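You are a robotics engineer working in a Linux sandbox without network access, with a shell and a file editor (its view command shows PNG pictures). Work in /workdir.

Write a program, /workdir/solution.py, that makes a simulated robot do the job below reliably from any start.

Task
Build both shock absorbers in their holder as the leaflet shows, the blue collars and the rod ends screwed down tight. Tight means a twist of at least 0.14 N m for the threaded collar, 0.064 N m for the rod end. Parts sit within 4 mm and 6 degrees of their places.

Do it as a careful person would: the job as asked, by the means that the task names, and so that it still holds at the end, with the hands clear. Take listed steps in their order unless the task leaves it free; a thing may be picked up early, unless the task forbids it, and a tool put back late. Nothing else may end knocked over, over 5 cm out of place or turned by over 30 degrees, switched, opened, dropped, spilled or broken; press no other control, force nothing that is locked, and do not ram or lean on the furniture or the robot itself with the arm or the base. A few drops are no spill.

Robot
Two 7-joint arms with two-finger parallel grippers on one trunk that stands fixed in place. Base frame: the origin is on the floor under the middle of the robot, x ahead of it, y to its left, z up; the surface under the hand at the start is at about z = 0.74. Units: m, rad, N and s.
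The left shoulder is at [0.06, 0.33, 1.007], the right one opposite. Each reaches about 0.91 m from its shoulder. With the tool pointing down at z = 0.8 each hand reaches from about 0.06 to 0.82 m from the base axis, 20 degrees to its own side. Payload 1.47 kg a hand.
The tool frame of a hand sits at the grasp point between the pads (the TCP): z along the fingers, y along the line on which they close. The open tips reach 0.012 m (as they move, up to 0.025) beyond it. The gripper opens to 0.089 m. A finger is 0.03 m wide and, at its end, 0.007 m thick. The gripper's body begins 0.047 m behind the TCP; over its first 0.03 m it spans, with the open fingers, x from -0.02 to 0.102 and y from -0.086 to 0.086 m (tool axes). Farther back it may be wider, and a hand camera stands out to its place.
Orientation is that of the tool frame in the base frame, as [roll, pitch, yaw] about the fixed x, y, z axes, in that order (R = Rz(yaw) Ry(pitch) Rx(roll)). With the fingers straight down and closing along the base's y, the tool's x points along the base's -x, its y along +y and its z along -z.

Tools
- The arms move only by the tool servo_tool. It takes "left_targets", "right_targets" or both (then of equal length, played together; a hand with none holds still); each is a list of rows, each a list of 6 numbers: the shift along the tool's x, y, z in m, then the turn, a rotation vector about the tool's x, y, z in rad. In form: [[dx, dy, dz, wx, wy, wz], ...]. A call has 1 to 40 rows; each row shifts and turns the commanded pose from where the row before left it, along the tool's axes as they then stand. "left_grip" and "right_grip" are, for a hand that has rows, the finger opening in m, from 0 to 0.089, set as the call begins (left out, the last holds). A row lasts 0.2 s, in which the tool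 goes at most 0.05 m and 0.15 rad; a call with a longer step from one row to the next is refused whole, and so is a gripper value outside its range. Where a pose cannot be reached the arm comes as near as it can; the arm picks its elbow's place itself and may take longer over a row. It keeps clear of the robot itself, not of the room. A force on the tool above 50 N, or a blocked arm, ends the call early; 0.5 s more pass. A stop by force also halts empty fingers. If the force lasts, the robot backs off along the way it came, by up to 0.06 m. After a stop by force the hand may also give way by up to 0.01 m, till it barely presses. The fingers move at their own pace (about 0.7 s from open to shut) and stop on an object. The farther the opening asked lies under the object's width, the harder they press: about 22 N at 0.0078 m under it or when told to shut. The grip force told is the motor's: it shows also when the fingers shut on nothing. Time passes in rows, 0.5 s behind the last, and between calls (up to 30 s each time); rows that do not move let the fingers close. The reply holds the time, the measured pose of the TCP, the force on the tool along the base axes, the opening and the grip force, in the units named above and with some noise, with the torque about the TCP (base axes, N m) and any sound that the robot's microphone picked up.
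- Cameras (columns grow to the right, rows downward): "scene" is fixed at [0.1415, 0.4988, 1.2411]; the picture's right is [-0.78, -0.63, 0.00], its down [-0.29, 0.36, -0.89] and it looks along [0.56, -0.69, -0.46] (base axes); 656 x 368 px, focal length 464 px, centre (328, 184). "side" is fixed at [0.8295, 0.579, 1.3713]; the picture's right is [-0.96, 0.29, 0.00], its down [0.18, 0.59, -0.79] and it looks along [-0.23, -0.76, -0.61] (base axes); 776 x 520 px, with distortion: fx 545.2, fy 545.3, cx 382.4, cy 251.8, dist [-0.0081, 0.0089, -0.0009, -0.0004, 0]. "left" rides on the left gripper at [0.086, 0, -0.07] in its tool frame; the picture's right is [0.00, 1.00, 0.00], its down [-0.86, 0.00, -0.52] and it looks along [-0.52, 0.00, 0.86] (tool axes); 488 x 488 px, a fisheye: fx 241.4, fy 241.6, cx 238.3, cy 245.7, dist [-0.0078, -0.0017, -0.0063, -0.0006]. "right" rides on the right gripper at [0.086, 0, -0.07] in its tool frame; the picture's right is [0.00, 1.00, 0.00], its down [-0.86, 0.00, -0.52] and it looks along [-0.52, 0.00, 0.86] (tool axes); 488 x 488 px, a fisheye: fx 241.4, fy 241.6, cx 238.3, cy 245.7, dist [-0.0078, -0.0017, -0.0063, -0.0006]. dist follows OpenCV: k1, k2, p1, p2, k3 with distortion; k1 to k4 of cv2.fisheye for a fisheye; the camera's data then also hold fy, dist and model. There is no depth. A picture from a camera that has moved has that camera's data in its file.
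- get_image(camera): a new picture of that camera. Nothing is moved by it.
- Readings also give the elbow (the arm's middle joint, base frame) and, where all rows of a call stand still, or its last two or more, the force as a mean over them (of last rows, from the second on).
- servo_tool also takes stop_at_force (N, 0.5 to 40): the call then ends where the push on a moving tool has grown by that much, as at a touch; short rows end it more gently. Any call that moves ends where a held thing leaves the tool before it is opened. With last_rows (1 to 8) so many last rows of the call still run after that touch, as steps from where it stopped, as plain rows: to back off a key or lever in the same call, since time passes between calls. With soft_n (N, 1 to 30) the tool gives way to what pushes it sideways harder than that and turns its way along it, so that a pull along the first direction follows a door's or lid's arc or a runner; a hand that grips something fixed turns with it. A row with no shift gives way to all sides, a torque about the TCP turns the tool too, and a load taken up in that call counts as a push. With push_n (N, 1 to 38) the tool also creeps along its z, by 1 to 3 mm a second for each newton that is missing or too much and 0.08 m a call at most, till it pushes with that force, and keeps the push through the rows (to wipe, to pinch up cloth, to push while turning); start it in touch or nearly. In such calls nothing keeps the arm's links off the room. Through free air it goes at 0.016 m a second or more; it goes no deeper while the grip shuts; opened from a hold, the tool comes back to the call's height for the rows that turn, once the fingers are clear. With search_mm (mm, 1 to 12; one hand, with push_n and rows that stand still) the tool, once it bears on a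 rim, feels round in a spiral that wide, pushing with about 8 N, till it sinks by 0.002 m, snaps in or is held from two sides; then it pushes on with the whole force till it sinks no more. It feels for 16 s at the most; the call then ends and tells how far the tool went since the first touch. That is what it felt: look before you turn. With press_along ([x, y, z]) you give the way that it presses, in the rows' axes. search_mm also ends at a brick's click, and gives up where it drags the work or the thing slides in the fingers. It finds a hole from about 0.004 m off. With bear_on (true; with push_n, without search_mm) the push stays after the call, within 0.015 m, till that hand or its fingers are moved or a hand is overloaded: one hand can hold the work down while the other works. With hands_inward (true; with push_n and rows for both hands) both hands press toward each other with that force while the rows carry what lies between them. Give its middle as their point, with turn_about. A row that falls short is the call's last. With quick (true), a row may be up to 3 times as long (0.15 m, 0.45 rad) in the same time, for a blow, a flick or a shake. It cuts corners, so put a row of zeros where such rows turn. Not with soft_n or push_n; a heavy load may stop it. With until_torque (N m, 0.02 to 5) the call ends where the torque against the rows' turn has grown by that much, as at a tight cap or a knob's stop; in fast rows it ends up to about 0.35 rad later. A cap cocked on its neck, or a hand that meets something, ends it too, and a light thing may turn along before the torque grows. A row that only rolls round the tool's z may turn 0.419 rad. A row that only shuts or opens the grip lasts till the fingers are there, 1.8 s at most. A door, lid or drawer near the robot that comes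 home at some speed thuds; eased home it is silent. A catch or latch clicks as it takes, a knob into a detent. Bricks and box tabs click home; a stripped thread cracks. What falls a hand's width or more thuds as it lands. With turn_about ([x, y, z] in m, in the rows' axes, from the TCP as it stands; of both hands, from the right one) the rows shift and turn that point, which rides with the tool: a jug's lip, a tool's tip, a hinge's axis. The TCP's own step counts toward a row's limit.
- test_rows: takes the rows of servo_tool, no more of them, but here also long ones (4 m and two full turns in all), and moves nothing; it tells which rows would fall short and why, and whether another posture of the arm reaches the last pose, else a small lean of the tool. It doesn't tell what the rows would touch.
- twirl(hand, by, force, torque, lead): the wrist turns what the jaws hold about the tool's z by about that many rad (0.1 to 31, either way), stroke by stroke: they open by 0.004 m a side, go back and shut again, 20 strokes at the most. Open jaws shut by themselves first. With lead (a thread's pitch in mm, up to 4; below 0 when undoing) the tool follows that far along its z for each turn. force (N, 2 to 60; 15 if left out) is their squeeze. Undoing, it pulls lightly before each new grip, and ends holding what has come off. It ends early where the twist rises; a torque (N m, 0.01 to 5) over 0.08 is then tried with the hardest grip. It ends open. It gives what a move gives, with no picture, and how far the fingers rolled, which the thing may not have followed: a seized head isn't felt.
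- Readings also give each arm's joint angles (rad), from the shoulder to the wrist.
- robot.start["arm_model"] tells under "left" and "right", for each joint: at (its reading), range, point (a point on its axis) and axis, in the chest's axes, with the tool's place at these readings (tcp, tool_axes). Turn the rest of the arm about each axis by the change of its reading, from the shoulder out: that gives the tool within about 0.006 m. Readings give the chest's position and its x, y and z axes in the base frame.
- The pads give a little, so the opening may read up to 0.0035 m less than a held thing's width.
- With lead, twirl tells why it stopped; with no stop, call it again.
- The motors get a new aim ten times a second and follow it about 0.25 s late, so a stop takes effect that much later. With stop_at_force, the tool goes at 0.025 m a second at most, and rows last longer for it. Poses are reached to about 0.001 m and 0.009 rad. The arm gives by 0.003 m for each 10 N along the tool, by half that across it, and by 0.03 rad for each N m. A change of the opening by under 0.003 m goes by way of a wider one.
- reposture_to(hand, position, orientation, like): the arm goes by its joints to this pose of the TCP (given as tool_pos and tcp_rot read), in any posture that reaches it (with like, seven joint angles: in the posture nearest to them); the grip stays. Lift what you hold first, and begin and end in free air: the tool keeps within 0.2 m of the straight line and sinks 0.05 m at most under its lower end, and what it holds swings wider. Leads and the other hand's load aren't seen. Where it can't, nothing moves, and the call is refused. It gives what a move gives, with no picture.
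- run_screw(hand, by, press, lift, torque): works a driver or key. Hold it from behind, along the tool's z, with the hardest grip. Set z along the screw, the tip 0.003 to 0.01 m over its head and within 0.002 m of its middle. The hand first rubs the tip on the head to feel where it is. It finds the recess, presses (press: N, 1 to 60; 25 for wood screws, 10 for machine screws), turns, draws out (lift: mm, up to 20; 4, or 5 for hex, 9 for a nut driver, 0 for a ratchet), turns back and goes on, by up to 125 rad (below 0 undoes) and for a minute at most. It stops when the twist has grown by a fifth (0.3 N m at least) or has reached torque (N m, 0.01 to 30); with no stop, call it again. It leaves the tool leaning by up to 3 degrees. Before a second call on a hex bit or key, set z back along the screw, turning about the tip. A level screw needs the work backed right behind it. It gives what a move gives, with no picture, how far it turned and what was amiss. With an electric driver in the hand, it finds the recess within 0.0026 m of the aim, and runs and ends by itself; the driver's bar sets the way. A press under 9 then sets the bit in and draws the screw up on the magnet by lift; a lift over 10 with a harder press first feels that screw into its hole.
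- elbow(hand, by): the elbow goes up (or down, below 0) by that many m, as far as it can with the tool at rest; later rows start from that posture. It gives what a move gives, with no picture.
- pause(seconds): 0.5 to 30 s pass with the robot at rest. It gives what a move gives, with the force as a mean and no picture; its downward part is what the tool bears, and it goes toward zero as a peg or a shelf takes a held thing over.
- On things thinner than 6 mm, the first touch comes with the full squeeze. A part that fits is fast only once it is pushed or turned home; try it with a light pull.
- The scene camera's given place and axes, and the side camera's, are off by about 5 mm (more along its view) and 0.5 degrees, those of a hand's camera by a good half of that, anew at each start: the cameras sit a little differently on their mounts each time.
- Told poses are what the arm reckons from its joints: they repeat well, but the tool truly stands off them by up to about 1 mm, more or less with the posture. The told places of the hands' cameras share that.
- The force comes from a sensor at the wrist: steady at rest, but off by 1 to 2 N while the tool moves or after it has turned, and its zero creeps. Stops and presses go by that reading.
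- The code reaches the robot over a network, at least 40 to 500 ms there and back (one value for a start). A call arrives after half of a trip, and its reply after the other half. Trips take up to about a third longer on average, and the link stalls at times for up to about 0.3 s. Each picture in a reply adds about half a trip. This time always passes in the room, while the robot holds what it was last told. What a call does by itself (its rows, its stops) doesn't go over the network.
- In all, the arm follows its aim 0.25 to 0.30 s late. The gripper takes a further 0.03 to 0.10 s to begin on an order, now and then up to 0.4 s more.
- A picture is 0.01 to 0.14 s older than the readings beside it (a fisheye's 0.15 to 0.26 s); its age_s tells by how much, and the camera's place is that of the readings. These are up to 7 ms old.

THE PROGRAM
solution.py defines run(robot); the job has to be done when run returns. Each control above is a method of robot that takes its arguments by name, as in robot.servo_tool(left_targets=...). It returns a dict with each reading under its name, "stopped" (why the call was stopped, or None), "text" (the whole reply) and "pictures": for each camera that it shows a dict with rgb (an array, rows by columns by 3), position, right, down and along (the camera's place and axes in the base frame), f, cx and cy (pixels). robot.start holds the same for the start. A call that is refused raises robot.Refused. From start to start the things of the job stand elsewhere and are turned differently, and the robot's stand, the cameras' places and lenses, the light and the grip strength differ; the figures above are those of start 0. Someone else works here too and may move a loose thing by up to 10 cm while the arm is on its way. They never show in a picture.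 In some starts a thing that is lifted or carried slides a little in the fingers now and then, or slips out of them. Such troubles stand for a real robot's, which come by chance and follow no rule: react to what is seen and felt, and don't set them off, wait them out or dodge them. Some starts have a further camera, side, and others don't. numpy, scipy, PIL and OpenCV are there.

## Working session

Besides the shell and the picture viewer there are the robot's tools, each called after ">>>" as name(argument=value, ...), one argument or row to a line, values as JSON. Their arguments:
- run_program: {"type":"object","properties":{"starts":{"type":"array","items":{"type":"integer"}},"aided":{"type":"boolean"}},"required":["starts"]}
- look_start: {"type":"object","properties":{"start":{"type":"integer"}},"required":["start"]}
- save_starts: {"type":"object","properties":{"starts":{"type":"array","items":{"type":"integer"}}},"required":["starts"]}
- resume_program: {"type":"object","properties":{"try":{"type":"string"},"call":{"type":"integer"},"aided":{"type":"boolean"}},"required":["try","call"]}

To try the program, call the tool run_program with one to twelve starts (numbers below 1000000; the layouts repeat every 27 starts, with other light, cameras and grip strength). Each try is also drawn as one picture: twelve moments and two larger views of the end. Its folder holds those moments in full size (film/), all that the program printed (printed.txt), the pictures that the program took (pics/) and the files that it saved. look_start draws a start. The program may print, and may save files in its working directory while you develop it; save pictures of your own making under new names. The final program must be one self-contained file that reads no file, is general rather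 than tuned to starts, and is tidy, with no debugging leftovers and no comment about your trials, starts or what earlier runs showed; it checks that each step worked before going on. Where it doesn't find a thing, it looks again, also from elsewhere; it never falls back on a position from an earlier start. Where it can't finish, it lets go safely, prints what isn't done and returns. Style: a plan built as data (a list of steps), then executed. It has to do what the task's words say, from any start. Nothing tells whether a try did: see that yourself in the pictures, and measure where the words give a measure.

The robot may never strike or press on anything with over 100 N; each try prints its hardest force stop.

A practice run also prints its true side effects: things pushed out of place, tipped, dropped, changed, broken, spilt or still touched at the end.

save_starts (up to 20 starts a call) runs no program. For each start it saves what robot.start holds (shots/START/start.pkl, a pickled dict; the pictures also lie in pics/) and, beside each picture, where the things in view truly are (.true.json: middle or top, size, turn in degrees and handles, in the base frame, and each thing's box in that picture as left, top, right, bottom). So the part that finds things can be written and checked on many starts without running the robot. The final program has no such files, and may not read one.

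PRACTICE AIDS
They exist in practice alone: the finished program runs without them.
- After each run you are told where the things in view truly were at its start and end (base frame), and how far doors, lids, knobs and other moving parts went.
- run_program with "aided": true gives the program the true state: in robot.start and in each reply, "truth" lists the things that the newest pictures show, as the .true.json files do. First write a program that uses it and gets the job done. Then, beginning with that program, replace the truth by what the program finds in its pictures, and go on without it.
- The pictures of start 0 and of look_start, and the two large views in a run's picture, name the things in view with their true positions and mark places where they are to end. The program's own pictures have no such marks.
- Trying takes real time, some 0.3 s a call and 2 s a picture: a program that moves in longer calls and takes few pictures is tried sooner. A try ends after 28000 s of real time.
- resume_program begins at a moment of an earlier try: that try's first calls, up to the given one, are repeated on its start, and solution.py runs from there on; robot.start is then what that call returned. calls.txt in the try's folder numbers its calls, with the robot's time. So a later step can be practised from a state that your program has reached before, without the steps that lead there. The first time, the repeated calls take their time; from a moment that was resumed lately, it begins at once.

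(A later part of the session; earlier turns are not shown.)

```bash
cd /workdir && wc -l src/*.py dev/*.py && cat mk py show
```

```text
  106 src/a_head.py
   71 src/b_parts.py
  244 src/c_vision.py
  130 src/d_find.py
  252 src/e_arm.py
  181 src/f_bench.py
  239 src/g_job.py
  258 src/h_build.py
   48 dev/ba.py
   63 dev/cam.py
    2 dev/common.py
   24 dev/e1.py
   24 dev/e2.py
   26 dev/e3.py
   36 dev/e4.py
   16 dev/e5.py
    9 dev/e6.py
   10 dev/e7.py
   16 dev/e8.py
   29 dev/hook.py
   39 dev/kin0.py
   43 dev/lib0.py
   68 dev/mock.py
   42 dev/tools.py
 1976 total
#!/bin/bash
cd /workdir; cat src/*.py dev/hook.py dev/common.py "$@" > solution.py
#!/bin/bash
cd /workdir; OMP_NUM_THREADS=1 OPENBLAS_NUM_THREADS=1 PYTHONPATH=/workdir/dev:$PYTHONPATH exec python3 "$@"
#!/bin/bash
# show [run] [cols] [crop]: log + contact sheet
cd /workdir; R=${1:-$(ls runs | tail -1)}; [ "$R" = "-" ] && R=$(ls runs | tail -1)
sed -e 's/stopped=stopped in/STOP/; s/; the commanded pose now.*got//; s/ (\(left\|right\) hand)//' runs/$R/calls.log | cut -c1-${W:-330}
cat > tmp/show.py <<PY
from tools import *
C=calls('$R')
ims=[list(r['pictures'].values())[0]['rgb'] for n,k,r in C if n=='get_image']
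c=${3:-0}
if c: ims=[cv2.resize(i[255-c:255+c,240-c:240+c],(260,260),interpolation=cv2.INTER_CUBIC) for i in ims]
if ims: sheet(ims,${2:-4},'tmp/a.png')
PY
./py tmp/show.py
```

```bash
cd /workdir && cat src/a_head.py src/b_parts.py src/c_vision.py
```

```text
"""Builds two shock absorbers in their holder, in the order of the leaflet.

The hand cameras find the holder and the parts. A body is passed from one hand to the other
to stand it up; the other parts are gripped with the hand leaning, so that the rod passes
between the palm and the camera. Lengths are in metres unless multiplied by MM.
"""
from dataclasses import dataclass, field
from functools import lru_cache
from itertools import product
from operator import itemgetter

import cv2
import numpy as np
from scipy import ndimage
from scipy.optimize import least_squares
from scipy.spatial.distance import cdist
from scipy.spatial.transform import Rotation

MM = 0.001
DEG = np.pi / 180
X, Y, Z = np.eye(3)
TABLE = 0.74
HANDS = ("left", "right")
first = itemgetter(0)


class Trouble(Exception):
    """A step did not work out."""


# ---------------------------------------------------------------- geometry

def unit(vectors):
    return vectors / (np.linalg.norm(vectors, axis=-1, keepdims=True) + 1e-12)


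def frame(position=(0, 0, 0), rotation=None):
    """A pose as a 4x4 matrix."""
    pose = np.eye(4)
    pose[:3, 3] = position
    if rotation is not None:
        pose[:3, :3] = rotation
    return pose


def turn(vector):
    return Rotation.from_rotvec(vector).as_matrix()


def rotvec(rotation):
    return Rotation.from_matrix(rotation).as_rotvec()


def inverse(pose):
    return frame(-pose[:3, 3] @ pose[:3, :3], pose[:3, :3].T)


def apply(pose, points):
    return np.asarray(points) @ pose[:3, :3].T + pose[:3, 3]


def shifted(pose, by):
    return frame(by) @ pose


def swung(pose, centre, vector):
    """The pose turned by a rotation vector about a point."""
    return frame(centre, turn(vector)) @ frame(-np.asarray(centre)) @ pose


def between(start, end, stride, sweep, least=1):
    """Evenly spaced poses after start up to end, at most stride (m) and sweep (rad) apart."""
    shift = end[:3, 3] - start[:3, 3]
    spin = rotvec(end[:3, :3] @ start[:3, :3].T)
    count = int(np.ceil(max(np.linalg.norm(shift) / stride, np.linalg.norm(spin) / sweep, least) - 1e-6))
    return [frame(start[:3, 3] + shift * k / count, turn(spin * k / count) @ start[:3, :3])
            for k in range(1, count + 1)]


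def heading(vector):
    return np.arctan2(vector[1], vector[0])


def level(angle):
    return np.stack([np.cos(angle), np.sin(angle), 0.0 * angle], -1)


def wrapped(angle, period=2 * np.pi):
    return (angle + period / 2) % period - period / 2


def apart(a, b):
    """Distance seen from above."""
    return np.hypot(a[0] - b[0], a[1] - b[1])


def attitude(azimuth, lean):
    """Tool axes with the camera toward the azimuth and the fingers leaning that way."""
    return turn(azimuth * Z) @ turn(-lean * Y) @ np.diag([1.0, -1.0, -1.0])


def tip_reach(opening):
    """How far the fingertips stand beyond the TCP; they swing on 55 mm links."""
    return np.sqrt(0.055 ** 2 - (opening / 2 - 0.009) ** 2) - 0.0298


# ---------------------------------------------------------------- the parts

@dataclass(frozen=True, eq=False)
class Drum:
    """A cylinder or prism of a part, in mm, and the tone in which it stands out in a picture."""
    tone: str
    radius: float
    foot: float
    top: float
    bore: float = 0.0
    flats: int = 0
    place: np.ndarray = field(default_factory=frame)


@dataclass(frozen=True, eq=False)
class Kind:
    """A sort of part, with its origin in the middle of its foot and z along its axis.

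    lies are its poses at rest on the table, the usual one first.
    width is what the fingers span and grip_at the height of their tips over the foot.
    entry and seat are the foot's heights over the table where it meets the shock and where it rests.
    """
    name: str
    tone: str
    drums: tuple
    lies: tuple
    width: float
    height: float
    grip_at: float
    entry: float
    seat: float


def kind_in_mm(name, drums, lies, **sizes):
    tone = next(drum.tone for drum in drums if drum.tone)
    return Kind(name, tone, tuple(drums), tuple(lies), **{key: size * MM for key, size in sizes.items()})


def lying(axis_height, middle):
    return frame([-middle * MM, 0, axis_height * MM], np.array([Z, -Y, X]).T)


UPRIGHT = frame()
CAP = Drum("blue", 13.7, 13, 25)
TUBE = Drum("", 12, 25, 80)
NUT = Drum("blue", 7, 81, 88.5, flats=6)
ROD = Drum("", 2.9, 88.5, 133)
ROD_TIP = Drum("bright", 2.4, 133, 134)
BODY_EYE = Drum("", 7, -4, 4, place=frame(7 * MM * Z, turn(90 * DEG * Y)))
BALL_EYE = Drum("black", 9, -4, 4, place=frame(24 * MM * Z, turn(90 * DEG * Y)))

BODY = kind_in_mm("shock body", [BODY_EYE, CAP, TUBE, NUT, ROD], [lying(22, 19), lying(13.5, 19)],
                  width=24, height=134, grip_at=55, entry=20, seat=5)
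COLLAR = kind_in_mm("threaded collar", [Drum("blue", 16.7, 0, 9, bore=12.2)], [UPRIGHT, lying(17, 4.5)],
                    width=34, height=9, grip_at=1, entry=86, seat=35.5)
SPACER = kind_in_mm("preload spacer", [Drum("metal", 16.5, 7.9, 8, bore=12.3)], [UPRIGHT, lying(16.5, 4)],
                    width=33, height=8, grip_at=1, entry=86, seat=40.3)
BUMP = kind_in_mm("bump stop", [Drum("yellow", 7.6, 0, 12)], [UPRIGHT, lying(7.6, 6)],
                  width=15.3, height=12, grip_at=1.5, entry=139, seat=93)
SPRING = kind_in_mm("coil spring", [Drum("red", 15.3, 0, 75, bore=12.6)], [UPRIGHT, lying(15.3, 37)],
                    width=31, height=75, grip_at=48, entry=86, seat=48.3)
CUP = kind_in_mm("spring cup", [Drum("", 12, 0, 5), Drum("dark", 16.5, 5, 13)], [UPRIGHT, lying(16.5, 9)],
                 width=33, height=13, grip_at=5.5, entry=139, seat=118.3)
ROD_END = kind_in_mm("rod end", [Drum("black", 6.3, 0, 16), BALL_EYE], [UPRIGHT, lying(6.3, 16)],
                     width=12.6, height=33, grip_at=6, entry=139, seat=138)

PLATE = np.array([60, 160, 4]) * MM
SOCKET = Drum("", 18, 0, 28)
SOCKET_OFFSET = 42 * MM


# ---------------------------------------------------------------- pictures

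TONES = {"blue": (-1, 0, 1), "yellow": (0.5, 0.5, -1), "red": (1, -1, 0), "black": (-0.2, -0.6, -0.2),
         "dark": (0.4, -1.1, -0.3), "bright": (0.4, 0.3, 0.3), "metal": (0.8, 0, 0.2), "plate": (1, -0.8, 0)}
MAT_COLOUR = np.array([86, 125, 108])
LAYERS = {"blue": [0], "yellow": [1], "red": [2], "black": [3], "dark": [3, 4], "metal": [5], "plate": [6]}


class View:
    """A fisheye picture with the place of its camera, corrected by how it sits on its mount."""

    def __init__(self, picture, lens, mount, balance, opening):
        self.raw = np.asarray(picture["rgb"], np.float32)
        self.focal = np.array([picture["f"], picture.get("fy", picture["f"])])
        self.centre = np.array([picture["cx"], picture["cy"]])
        self.dist = np.asarray(picture["dist"], float)
        self.told = camera_pose(picture)
        self.tool = self.told @ inverse(lens)
        self.remount(mount)
        self.clear = self.unhidden(opening)
        self.rebalance(balance)

    def remount(self, mount):
        self.pose = self.told @ frame(mount[:3], turn(mount[3:]))
        self.eye = self.pose[:3, 3]

    def rebalance(self, balance):
        self.rgb = self.raw * np.float32(balance)
        self.layers = tone_layers(self.rgb, self.clear)

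    def project(self, points):
        local = (points - self.eye) @ self.pose[:3, :3]
        off_axis = np.hypot(local[..., 0], local[..., 1]) + 1e-12
        angle = np.arctan2(off_axis, local[..., 2])
        bent = angle * np.polyval([*self.dist[::-1], 1], np.minimum(angle, 1.3) ** 2)
        return local[..., :2] * (bent / off_axis)[..., None] * self.focal + self.centre

    def unhidden(self, opening):
        """1 where the picture shows the room, 0 on the hand itself and outside the lens."""
        mask = np.zeros(self.raw.shape[:2], np.uint8)
        cv2.circle(mask, np.int32(self.centre), int(1.04 * self.focal[0]), 1, -1)
        for box in hand_boxes(opening)[:SEEN_BOXES]:
            pixels = self.project(apply(self.tool, box_points(box, 0.01)))
            cv2.fillConvexPoly(mask, cv2.convexHull(np.int32(pixels.round())), 0)
        return np.float32(cv2.erode(mask, np.ones((5, 5), np.uint8), borderValue=0))

    def sees(self, points):
        return sample(self.clear, self.project(points)) > 0.99


def camera_pose(picture):
    axes = np.stack([picture[key] for key in ("right", "down", "along")], 1)
    return frame(picture["position"], Rotation.from_matrix(axes).as_matrix())


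def ramp(values, none, full):
    return np.clip((values - none) / (full - none), 0, 1)


def tone_layers(rgb, clear):
    """How much each pixel belongs to each of the LAYERS, from 0 to 1.

    Lightness is weighted so that mat and table come out alike, and taken against its surroundings.
    """
    smooth = cv2.GaussianBlur(rgb, (0, 0), 0.7)
    grey = smooth.mean(2) + 5
    red, green, blue = np.moveaxis(smooth, 2, 0) / (3 * grey)
    light = grey * (1 + 2.7 * np.clip(green - red, 0, 0.13))
    unbiased = np.where(clear > 0, np.minimum(light, 255), np.indices(grey.shape).sum(0) % 2 * 255)
    light /= cv2.medianBlur(np.uint8(unbiased), 121) + 1.0
    colours = np.array([ramp(blue - green, 0.06, 0.12), ramp(np.minimum(red, green) - blue, 0.09, 0.17),
                        ramp(red - green - 0.4 * (green - blue), 0.02, 0.09)]) * ramp(grey, 30, 48)
    plain, pale = 1 - colours.max(0), ramp(red - green, -0.13, 0)
    return np.float32(np.dstack([*colours, plain * ramp(light, 0.62, 0.45), plain * ramp(light - 0.2 * pale, 0.68, 0.5),
                                 plain * ramp(light, 1.04, 1.18) * ramp(pale, 0.3, 0.7), pale])) * clear[..., None]


def sample(image, pixels):
    return ndimage.map_coordinates(image, [pixels[..., 1], pixels[..., 0]], order=1)


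def peaks(response, offsets, reach):
    """Offset and strength of the best peak in each row, with a liking for near ones."""
    inner = response[:, 1:-1]
    crest = (inner > response[:, :-2]) & (inner >= response[:, 2:]) & (np.abs(offsets[1:-1]) <= reach)
    best = np.argmax(inner * crest * np.exp(-0.5 * (offsets[1:-1] / reach) ** 2), 1)
    rows = np.arange(len(best))
    before, at, after = (response[rows, best + k] for k in range(3))
    fine = np.clip((before - after) / (before - 2 * at + after - 1e-9), -1, 1) * 0.125
    return offsets[best + 1] + fine, at * crest[rows, best]


# ---------------------------------------------------------------- outlines

def drum_outline(drum, eye):
    """Points, tangents and outward directions of a drum's silhouette as seen from the eye."""
    eye = apply(inverse(drum.place), eye) / MM
    angles = (np.arange(48) + 0.5) * 7.5 * DEG
    facing = angles - wrapped(angles, 2 * np.pi / drum.flats) if drum.flats else angles
    normals, rim = level(facing), level(angles) / np.cos(angles - facing)[:, None]
    pieces = [np.zeros((3, 0, 3))]
    for radius, side in ((drum.radius, 1), (drum.bore, -1))[:2 if drum.bore else 1]:
        wall_seen = side * (normals @ eye - radius) > 0
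        for height, end in ((drum.top, 1), (drum.foot, -1)):
            face_seen = end * (eye[2] - height) > 0
            edge = np.full(48, face_seen) if drum.tone in ("bright", "metal") else wall_seen != face_seen
            outward = side * normals if face_seen else 0.2 * side * normals + end * Z
            pieces.append(np.array([rim * radius + height * Z, np.cross(Z, normals), outward])[:, edge])
        if side > 0 and np.hypot(*eye[:2]) > 0.25 * abs(eye[2]) and drum.tone in ("blue", "yellow", "black", "dark"):
            heights = np.arange(drum.foot + 1, drum.top, 1.2)[:, None] * Z
            for sign in (1, -1):
                out = level(heading(eye) + sign * np.arccos(min(1, radius / np.hypot(*eye[:2]))))
                pieces.append(np.array(np.broadcast_arrays(rim[np.argmax(rim @ out)] * radius + heights, Z, out)))
    curve = np.concatenate(pieces, 1) @ drum.place[:3, :3].T
    curve[0] = curve[0] * MM + drum.place[:3, 3]
    return curve


def covers(drum, points, eye, margin, from_behind=False):
    """Which lines of sight pass through the drum, grown by a margin in mm, before they reach the points."""
    points, eye = (apply(inverse(drum.place), where) / MM for where in (points, eye))
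    ray = unit(eye - points) + 1e-9
    ends = (np.array([[drum.foot - margin], [drum.top + margin]]) - points[:, 2]) / ray[:, 2]
    first, last = np.maximum(np.sort(ends, 0), -np.inf if from_behind else 1.0)
    nearest = np.clip(-(points * ray)[:, :2].sum(1) / (ray[:, :2] ** 2).sum(1), first, last)
    radii = np.linalg.norm(points[:, :2] + np.array([nearest, first, last])[..., None] * ray[:, :2], axis=2)
    return (last > first) & (radii[0] < drum.radius + margin) & (radii[1:].max(0) > drum.bore - margin)


def drums_outline(drums):
    """The outline of a set of drums: a function from the eye to pieces (tone, curve)."""
    def outline(eye):
        for drum in drums:
            if drum.tone:
                curve = drum_outline(drum, eye)
                for other in drums:
                    if other is not drum:
                        curve = curve[:, ~covers(other, curve[0], eye, 0.5, other.tone == drum.tone == "black")]
                yield drum.tone, curve
    return outline


def plate_outline(eye):
    for out, along in ((X, Y), (-X, Y), (Y, X), (-Y, X)):
        half_out, half_along = np.abs(out) @ PLATE / 2, along @ PLATE / 2
        height = PLATE[2] * (0.7 if eye @ out > half_out else 1)
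        steps = np.arange(4 * MM - half_along, half_along - 3 * MM, 3 * MM)[:, None]
        yield "plate", np.broadcast_arrays(half_out * out + steps * along + height * Z, along, out)


# ---------------------------------------------------------------- fitting outlines to pictures

def find_edges(view, outline, pose, reach):
    """Model points in sight, their normals in the picture, the edges found there and their weights."""
    found = [np.zeros((0, 8))]
    offsets = np.arange(-reach - 2, reach + 2.01, 0.25)
    for tone, curve in outline(apply(inverse(pose), view.eye)):
        curve = np.asarray(curve) @ pose[:3, :3].T
        curve[0] += pose[:3, 3]
        points, tangents, outward = curve[:, view.sees(curve[0])]
        if len(points) < 3:
            continue
        pixels, ahead, outside = view.project(points + 0.1 * MM * np.array([0 * points, tangents, outward]))
        normals = unit((ahead - pixels)[:, ::-1] * [1, -1])
        normals *= np.sign(((outside - pixels) * normals).sum(1, keepdims=True))
        rows = pixels[:, None] + offsets[:, None] * normals[:, None]
        colours = cv2.remap(view.rgb, np.float32(rows), None, cv2.INTER_LINEAR)
        fall = -4 * ndimage.gaussian_filter1d(colours @ TONES[tone], 3, axis=1, order=1, mode="nearest")
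        offset, strength = peaks(fall * sample(view.clear, rows), offsets, reach)
        weight = np.clip(strength / max(np.percentile(strength, 60), 6.0), 0, 1) * (strength > 2.0)
        found.append(np.c_[points, normals, pixels + offset[:, None] * normals, weight])
    table = np.concatenate(found)
    return table[:, :3], table[:, 3:5], table[:, 5:7], table[:, 7]


def freedom(shifts=(), turns=(), about=(0, 0, 0)):
    """The ways in which a pose is in doubt, each scaled by how much; about is taken from its origin."""
    return np.array([[*v, 0, 0, 0] for v in shifts] + [[*np.cross(about, v), *v] for v in turns])


def varied(pose, twist):
    return frame(pose[:3, 3] + twist[:3], turn(twist[3:]) @ pose[:3, :3])


def fit(views, outline, guess, doubt, reaches=(6, 4, 2.5, 2, 1.5)):
    """The pose near the guess whose outline lies on the pictures' edges, and the share that does."""
    amounts, pose, share = np.zeros(len(doubt)), guess, 0.0
    for reach in reaches:
        slopes, misses, weights = [], [], []
        for view in views:
            points, normals, edges, weight = find_edges(view, outline, pose, reach)
            pixels = view.project(points)
            moves = doubt[:, None, :3] + np.cross(doubt[:, None, 3:], points - pose[:3, 3])
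            slopes.append(((view.project(points + 0.01 * moves) - pixels) * normals).sum(2).T / 0.01)
            misses.append(((edges - pixels) * normals).sum(1))
            weights.append(weight)
        slopes, misses, weights = (np.concatenate(parts) for parts in (slopes, misses, weights))
        if len(misses) < 12:
            return pose, 0.0
        step = np.zeros(len(doubt))
        for scale in np.linspace(reach, 0.3 * reach, 5):
            trust = weights / (1 + ((misses - slopes @ step) / scale) ** 2) ** 2
            step = np.linalg.solve((slopes.T * trust) @ slopes + 3 * np.eye(len(doubt)),
                                   (slopes.T * trust) @ misses - 3 * amounts)
        amounts = amounts + step
        pose = varied(guess, amounts @ doubt)
        share = np.mean((np.abs(misses - slopes @ step) < 1.0) & (weights > 0.25))
    return pose, share


def calibrate(views_by_arm, holder):
    """Finds the holder, each camera's seat on its mount and its colour balance, all from the same views."""
    mount_doubt = np.array([3 * MM] * 3 + [0.3 * DEG] * 3)
    holder_doubt = freedom([0.02 * X, 0.02 * Y, 0.3 * MM * Z], [5 * DEG * Z])

    def assume(amounts):
        for (arm, views), mount in zip(views_by_arm.items(), amounts[4:].reshape(-1, 6)):
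            arm.mount = mount * mount_doubt
            for view in views:
                view.remount(arm.mount)
        return varied(holder, amounts[:4] @ holder_doubt)

    def misses(amounts, pose, matches):
        change = assume(amounts) @ inverse(pose)
        return np.concatenate([np.tile(0.1 * amounts, 100)] + [
            ((view.project(apply(change, points)) - edges) * normals).sum(1) * weights
            for view, (points, normals, edges, weights) in matches])

    amounts = np.zeros(4 + 6 * len(views_by_arm))
    for reach in (10, 5, 2.5, 1.5):
        pose = assume(amounts)
        matches = [(view, find_edges(view, plate_outline, pose, reach))
                   for views in views_by_arm.values() for view in views]
        amounts = least_squares(misses, amounts, args=(pose, matches), loss="cauchy", f_scale=reach / 4).x
    pose = assume(amounts)
    mat = apply(pose, box_points(((-0.12, 0.12), (-0.25, 0.25), (0, 0)), 0.01))
    for arm, views in views_by_arm.items():
        colours = [view.raw[tuple(np.int32(view.project(mat[view.sees(mat)])).T[::-1])] for view in views]
        arm.balance = MAT_COLOUR / np.median(np.concatenate(colours), 0)
        for view in views:
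            view.rebalance(arm.balance)
    return pose
```

```bash
cd /workdir && cat src/d_find.py src/e_arm.py
```

```text
# ---------------------------------------------------------------- finding things on the table

CELL = 2 * MM
CELLS = [0.2, -0.7, TABLE] + CELL * np.dstack([*np.mgrid[:430, :620], np.zeros((430, 620))])
CIRCLE = level(np.arange(24) * 15 * DEG)


@dataclass(eq=False)
class Thing:
    """A loose part, its way of resting, and how well the pictures agreed with it."""
    kind: Kind
    pose: np.ndarray
    lie: np.ndarray = field(default_factory=lambda: UPRIGHT)
    score: float = 1.0

    @property
    def middle(self):
        return apply(self.pose, self.kind.height / 2 * Z)

    @property
    def upright(self):
        return self.pose[2, 2] > 0.9


def disc(radius):
    return cv2.getStructuringElement(cv2.MORPH_ELLIPSE, (2 * round(radius) + 1,) * 2)


def sharpness(view, points):
    return (view.eye[2] - TABLE) / np.linalg.norm(points - view.eye, axis=-1) ** 2


def top_view(views, height):
    """The tone layers of a level plane over the table, each the median of its three best views."""
    points = CELLS + height * Z
    layers, merits = [], []
    for view in views + views[:1] * (3 - len(views)):
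        pixels = np.float32(view.project(points))
        layers.append(cv2.remap(view.layers, pixels, None, cv2.INTER_LINEAR))
        merits.append((cv2.remap(view.clear, pixels, None, cv2.INTER_LINEAR) > 0.99) * sharpness(view, points))
    order = np.argsort(-np.array(merits), 0)[:3]
    seen = np.take_along_axis(np.array(merits), order, 0)[..., None] > 0
    best = np.take_along_axis(np.array(layers), order[..., None], 0)
    merged = np.where(seen[2], np.median(best, 0), best[0] * seen[0])
    return {tone: merged[..., channels].mean(2) for tone, channels in LAYERS.items()}


def contrast(layer, shape, band):
    """At each place, how much more of the layer lies inside the shape than in a band around it."""
    around = cv2.dilate(shape, disc(band)) - shape
    kernel = shape / max(shape.sum(), 1) - around / max(around.sum(), 1)
    return np.atleast_3d(cv2.filter2D(layer, -1, kernel, borderType=cv2.BORDER_CONSTANT)).max(2)


def find_holder(view):
    """The pose of the pale plate on the green mat, or None."""
    pale = top_view([view], PLATE[2])["plate"]
    matches = []
    for yaw in np.arange(-20, 21, 5) * DEG:
        plate = (np.abs((CELLS[:91, :111] - CELLS[45, 55]) @ turn(yaw * Z)) < PLATE / 2).all(2)
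        scores = contrast(pale, np.float32(plate), 8)
        matches.append((scores.max(), frame(CELLS.reshape(-1, 3)[scores.argmax()], turn(yaw * Z))))
    guess = max(matches, key=first)[1]
    pose, share = fit([view], plate_outline, guess, freedom(5 * MM * np.eye(3), [3 * DEG * Z]))
    return shifted(pose, (TABLE - pose[2, 3]) * Z) if share > 0.65 else None


def shadow(kind, pose, eye, centre, half):
    """A part's silhouette, cast from the eye on the level plane through the centre, in cells of 1 mm."""
    def cast(drum, radius, heights):
        points = apply(pose @ drum.place, MM * np.concatenate([radius * CIRCLE + z * Z for z in heights]))
        points = eye + (points - eye) * (centre[2] - eye[2]) / (points[:, 2:] - eye[2])
        corners = np.int32(16 * (3 * ((points - centre)[:, 1::-1] / MM + half) + 1))
        return cv2.fillConvexPoly(np.zeros((6 * half + 3,) * 2, np.uint8), cv2.convexHull(corners), 255, shift=4)

    shape = 0
    for drum in kind.drums:
        if drum.tone:
            solid = cast(drum, drum.radius, [drum.foot, drum.top])
            if drum.bore:
                solid &= ~(cast(drum, drum.bore, [drum.foot]) & cast(drum, drum.bore, [drum.top]))
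            shape = shape | solid
    return np.float32(cv2.resize(shape, (2 * half + 1,) * 2, interpolation=cv2.INTER_AREA)) / 255


def locate(views, kind, lie, spot, span=25):
    """The part in one way of resting, within span mm of a spot, as its silhouettes fit the best views."""
    centre = spot + apply(lie, kind.height / 2 * Z)[2] * Z
    hull = centre + 0.6 * kind.width * CIRCLE + np.multiply.outer([[1], [-1]], centre - spot)
    views = [view for view in views if view.sees(hull).mean() > 0.9]
    views = sorted(views, key=lambda view: -sharpness(view, centre))[:4]
    half = int(0.6 * max(kind.width, kind.height) / MM) + 12
    offsets = MM * np.dstack([*np.mgrid[-half - span:half + span + 1, -half - span:half + span + 1],
                              np.zeros((2 * (half + span) + 1,) * 2)])
    planes = [cv2.remap(view.layers[..., LAYERS[kind.tone]], np.float32(view.project(centre + offsets)),
                        None, cv2.INTER_LINEAR) for view in views]

    def match(yaw, middle):
        pose = frame([*middle[:2], spot[2]], turn(yaw * Z)) @ lie
        scores = [contrast(plane, shadow(kind, pose, view.eye, middle, half), 4)[half:-half, half:-half]
                  for view, plane in zip(views, planes)]
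        scores = np.sort(scores, 0)[int(len(views) > 2):].mean(0)
        weights = np.maximum(scores - scores.max() + 0.05, 0).ravel()
        middle = centre + np.average(offsets[half:-half, half:-half].reshape(-1, 3), 0, weights)
        return scores.max(), yaw, middle

    if not views:
        return Thing(kind, frame(spot) @ lie, lie, 0.0)
    step = 2 * np.pi if abs(lie[2, 2]) > 0.9 and kind is not ROD_END else 12 * DEG
    score, yaw, middle = max((match(yaw, centre) for yaw in np.arange(0, 2 * np.pi - 0.01, step)), key=first)
    for step in (step / 2, step / 4, step / 8):
        score, yaw, middle = max((match(yaw + change, middle) for change in (0, -step, step)), key=first)
    return Thing(kind, frame([*middle[:2], spot[2]], turn(yaw * Z)) @ lie, lie, score)


def identify(views, kind, spot):
    """The part that best explains what lies near a spot, with a liking for its usual way of resting."""
    found = [locate(views, kind, lie, spot) for lie in kind.lies]
    return max(found, key=lambda thing: thing.score + 0.05 * (thing is found[0]))


def likely_spots(layer, kind, count):
    """Where the top view shows a blob of about the part's size."""
    radius = np.hypot(*np.mgrid[-12:13, -12:13]) * CELL
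    bore = kind.drums[0].bore * MM if kind.height < kind.width else 0
    scores = contrast(layer, np.float32((radius >= bore) & (radius < kind.width / 2)), 3)
    tops = (scores == ndimage.maximum_filter(scores, 21)) & (scores > 0.12)
    return CELLS[tops][np.argsort(-scores[tops])[:count]]


# ---------------------------------------------------------------- the hand's shape

SEEN_BOXES = 9
LINK_RADIUS = 0.055


def hand_boxes(opening):
    """Boxes (x, y and z spans, tool axes) that cover the hand; its camera sees the first ones."""
    half, tip = opening / 2, tip_reach(opening)
    finger = [((-0.015, 0.015), (half, half + 0.007), (tip - 0.012, tip)),
              ((-0.015, 0.015), (half, half + 0.014), (tip - 0.040, tip - 0.012)),
              ((-0.014, 0.014), (half, half + 0.022), (-0.047, tip - 0.040)),
              ((-0.007, 0.007), (half + 0.02, 0.057 + 0.66 * half), (-0.07, tip - 0.052))]
    mirrored = [(x, (-y[1], -y[0]), z) for x, y, z in finger]
    return finger + mirrored + [((-0.024, 0.031), (-0.053, 0.053), (-0.082, -0.047)),
                                ((-0.038, 0.038), (-0.055, 0.055), (-0.200, -0.082)),
                                ((-0.056, -0.03), (-0.018, 0.018), (-0.122, -0.082)),
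                                ((0.072, 0.112), (-0.016, 0.016), (-0.100, -0.064))]


def box_points(box, spacing):
    """Points on the faces of a box."""
    axes = [np.linspace(low, high, int(np.ceil((high - low) / spacing)) + 1) for low, high in box]
    grid = np.stack(np.meshgrid(*axes, indexing="ij"), -1)
    face = np.ones(grid.shape[:3], bool)
    face[1:-1, 1:-1, 1:-1] = False
    return grid[face]


@lru_cache(maxsize=None)
def hand_points(opening_mm):
    boxes = hand_boxes(opening_mm * MM)
    return np.concatenate([box_points(box, 0.005 if box[2][1] > 0 else 0.012) for box in boxes])


# ---------------------------------------------------------------- the arms

class Chain:
    """Kinematics of one arm."""

    def __init__(self, start, hand):
        model = start["arm_model"][hand]
        chest = frame(start["chest position"], np.transpose(start["chest axes"]))
        self.home = np.array(model["at"])
        self.low, self.high = np.array(model["range"]).T
        self.points = apply(chest, model["point"])
        self.axes = unit(np.array(model["axis"]) @ chest[:3, :3].T)
        self.tool = chest @ frame(model["tcp"], Rotation.from_matrix(np.transpose(model["tool_axes"])).as_matrix())
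        self.cross = np.cross(np.eye(3), self.axes[:, None])
        self.shoulder = self.points[0]

    def forward(self, joints):
        """The tool's pose and each joint's point and axis."""
        change = (joints - self.home)[:, None, None]
        turns = np.eye(3) + np.sin(change) * self.cross + (1 - np.cos(change)) * self.cross @ self.cross
        rotation, shift = np.eye(3), np.zeros(3)
        points, axes = np.empty((7, 3)), np.empty((7, 3))
        for i in range(7):
            points[i], axes[i] = rotation @ self.points[i] + shift, rotation @ self.axes[i]
            rotation = rotation @ turns[i]
            shift = points[i] - rotation @ self.points[i]
        return frame(shift, rotation) @ self.tool, points, axes

    def follow(self, joints, goal, rounds=8, raise_elbow=0):
        """The joints that reach the goal by the least change, or None."""
        for i in range(rounds):
            pose, points, axes = self.forward(joints)
            error = np.r_[goal[:3, 3] - pose[:3, 3], 0.3 * rotvec(goal[:3, :3] @ pose[:3, :3].T)]
            slopes = np.r_[np.cross(axes, pose[:3, 3] - points).T, 0.3 * axes.T]
            wish = -0.5 * joints[2] * np.eye(7)[2] * (i < raise_elbow)
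            step = wish + slopes.T @ np.linalg.solve(slopes @ slopes.T + 1e-4 * np.eye(6), error - slopes @ wish)
            if np.linalg.norm(error) < 0.3 * MM and np.abs(step).max() < 0.02:
                return joints
            joints = np.clip(joints + step / max(1, np.abs(step).max() / 0.4), self.low + 0.08, self.high - 0.08)
        return None

    def posture(self, goal):
        """Joints for the goal with the elbow up and the wrist well bent, or None."""
        wrist = apply(goal, -0.247 * Z) - self.shoulder
        if not 0.25 < np.linalg.norm(wrist) < 0.725:
            return None
        joints = np.array([np.sign(self.axes[0, 2]) * heading(wrist), 0.2, 0, 1.6, 0, 1.2, 0])
        pose, _, axes = self.forward(joints)
        roll = np.arctan2(np.cross(pose[:3, 1], goal[:3, 1]) @ axes[6], pose[:3, 1] @ goal[:3, 1])
        joints[6] = np.clip(roll, -2.9, 2.9)
        joints = self.follow(joints, goal, rounds=40, raise_elbow=28)
        if joints is None or not 0.7 < joints[3] < 2.7 or joints[5] < 0.3 or abs(joints[4]) > 1.9:
            return None
        return joints if abs(joints[6]) < 2.85 else None

    def track(self, joints, way):
        """The joints along straight lines through the poses, as the arm follows them, or None."""
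        course, start = [joints], self.forward(joints)[0]
        for end in way:
            for pose in between(start, end, 0.03, 0.15):
                course.append(self.follow(course[-1], pose))
                if course[-1] is None:
                    return None
            start = end
        return course

    def swing(self, start, start_joints, end, end_joints):
        """Poses on the straight line from start to end, turning the way that the joints do."""
        return [frame(start[:3, 3] + share * (end - start)[:3, 3],
                      self.forward(start_joints + share * (end_joints - start_joints))[0][:3, :3])
                for share in (0.25, 0.5, 0.75)] + [end]


class Link:
    """Calls to the robot, and its latest readings."""

    def __init__(self, robot):
        self.robot = robot
        self.readings = dict(robot.start)

    def __call__(self, control, **arguments):
        try:
            reply = getattr(self.robot, control)(**arguments)
        except self.robot.Refused as refusal:
            raise Trouble(f"{control} was refused: {refusal}") from refusal
        self.readings.update(reply)
        return reply


class Arm:
    """One arm with its gripper and camera.

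    aim is the pose that it was last told to take; held is the part in its fingers, posed in tool axes.
    """

    def __init__(self, link, hand):
        self.link, self.hand = link, hand
        self.side = 1 if hand == "left" else -1
        self.chain = Chain(link.readings, hand)
        self.aim = self.pose
        picture = link.robot.start["pictures"][hand]
        self.lens = inverse(self.pose) @ camera_pose(picture)
        self.mount = np.zeros(6)
        self.balance = 150 / np.percentile(picture["rgb"], 85, axis=(0, 1))
        self.held = None
        self.parking = frame([0.38, 0.36 * self.side, 1.02], attitude(0.0, 0.0))

    def reading(self, name):
        return np.array(self.link.readings[f"{self.hand}_{name}"], float)

    @property
    def pose(self):
        return frame(self.reading("tool_pos"), Rotation.from_euler("xyz", self.reading("tcp_rot")).as_matrix())

    @property
    def joints(self):
        return self.reading("joint angles")

    @property
    def opening(self):
        return float(self.reading("gripper_width"))

    @property
    def force(self):
        return self.reading("wrist_force")

    def row_to(self, pose):
        """Advances the aim to the pose by one row, rounded as the robot rounds it."""
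        step = inverse(self.aim) @ pose
        row = np.r_[step[:3, 3], rotvec(step[:3, :3])].round(4)
        self.aim = self.aim @ frame(row[:3], turn(row[3:]))
        return row.tolist()

    def glide(self, *way, stride=0.04, sweep=0.14, grip=None, rest=0, **options):
        """Goes through the poses in straight lines. Returns why it was stopped, or None."""
        poses, joints = [self.aim], self.joints
        for goal in way:
            for pose in between(poses[-1], goal, stride, sweep):
                after = self.chain.follow(joints, pose)
                after = joints if after is None else after
                poses += between(poses[-1], pose, stride, sweep, max(1, np.abs(after - joints).max() / 0.15))
                joints = after
        poses += [poses[-1]] * rest
        if grip is not None:
            options[f"{self.hand}_grip"] = float(np.clip(grip, 0, 0.089))
        for first in range(0, len(poses) - 1, 40):
            batch = poses[first:first + 41]
            rows = [self.row_to(pose) for pose in batch[1:]]
            stopped = self.link("servo_tool", **{f"{self.hand}_targets": rows}, **options)["stopped"]
            if stopped and "measured one" in stopped:
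                self.aim = self.pose
            elif stopped:
                line = unit(batch[-1][:3, 3] - batch[0][:3, 3])
                self.aim = shifted(self.aim, line * (line @ (self.pose - self.aim)[:3, 3]))
            miss = inverse(self.aim) @ self.pose
            if np.linalg.norm(miss[:3, 3]) > 10 * MM or np.linalg.norm(rotvec(miss[:3, :3])) > 0.03:
                self.aim = self.pose
            self.check_hold()
            if stopped:
                return stopped
        return None

    def check_hold(self):
        if self.held and self.opening < 0.4 * self.held.kind.width:
            name, self.held = self.held.kind.name, None
            raise Trouble(f"the {name} has slipped out of the {self.hand} hand")

    def move(self, *way, **options):
        """Like glide, through air that ought to be free."""
        stopped = self.glide(*way, **options)
        if stopped or (way and np.linalg.norm((self.pose - way[-1])[:3, 3]) > 5 * MM):
            raise Trouble(f"the {self.hand} hand did not get there: {stopped or 'it fell short'}")

    def feel(self, by, force, stride=1.5 * MM):
        """Shifts until something pushes back. Returns whether something did."""
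        return bool(self.glide(shifted(self.aim, by), stride=stride, stop_at_force=force))

    def grip(self, opening):
        self.glide(grip=opening, rest=1)

    def release(self):
        self.held = None
        self.grip(self.opening + 12 * MM)

    @property
    def load(self):
        """The pose of the held part."""
        return self.pose @ self.held.pose

    def bring(self, point, goal):
        """Shifts until a point that rides with the tool is at the goal."""
        for _ in range(3):
            miss = goal - apply(self.pose, point)
            if np.hypot(*miss[:2]) < 0.55 * MM and abs(miss[2]) < 1.5 * MM:
                break
            self.move(shifted(self.aim, miss))

    def reposture(self, goal, joints):
        angles = Rotation.from_matrix(goal[:3, :3]).as_euler("xyz")
        stopped = self.link("reposture_to", hand=self.hand, position=goal[:3, 3].tolist(),
                            orientation=angles.tolist(), like=joints.tolist())["stopped"]
        self.aim = self.pose
        self.check_hold()
        if stopped:
            raise Trouble(f"the {self.hand} arm was stopped: {stopped}")

    def twirl(self, angle, pitch, torque):
        """Screws on what is between the fingers. Returns whether the twist rose to the torque."""
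        stopped = self.link("twirl", hand=self.hand, by=angle, lead=pitch / MM, torque=torque)["stopped"]
        self.aim = self.pose
        return "torque asked for" in (stopped or "")

    def look(self):
        picture = self.link("get_image", camera=self.hand)["pictures"][self.hand]
        return View(picture, self.lens, self.mount, self.balance, self.opening)
```

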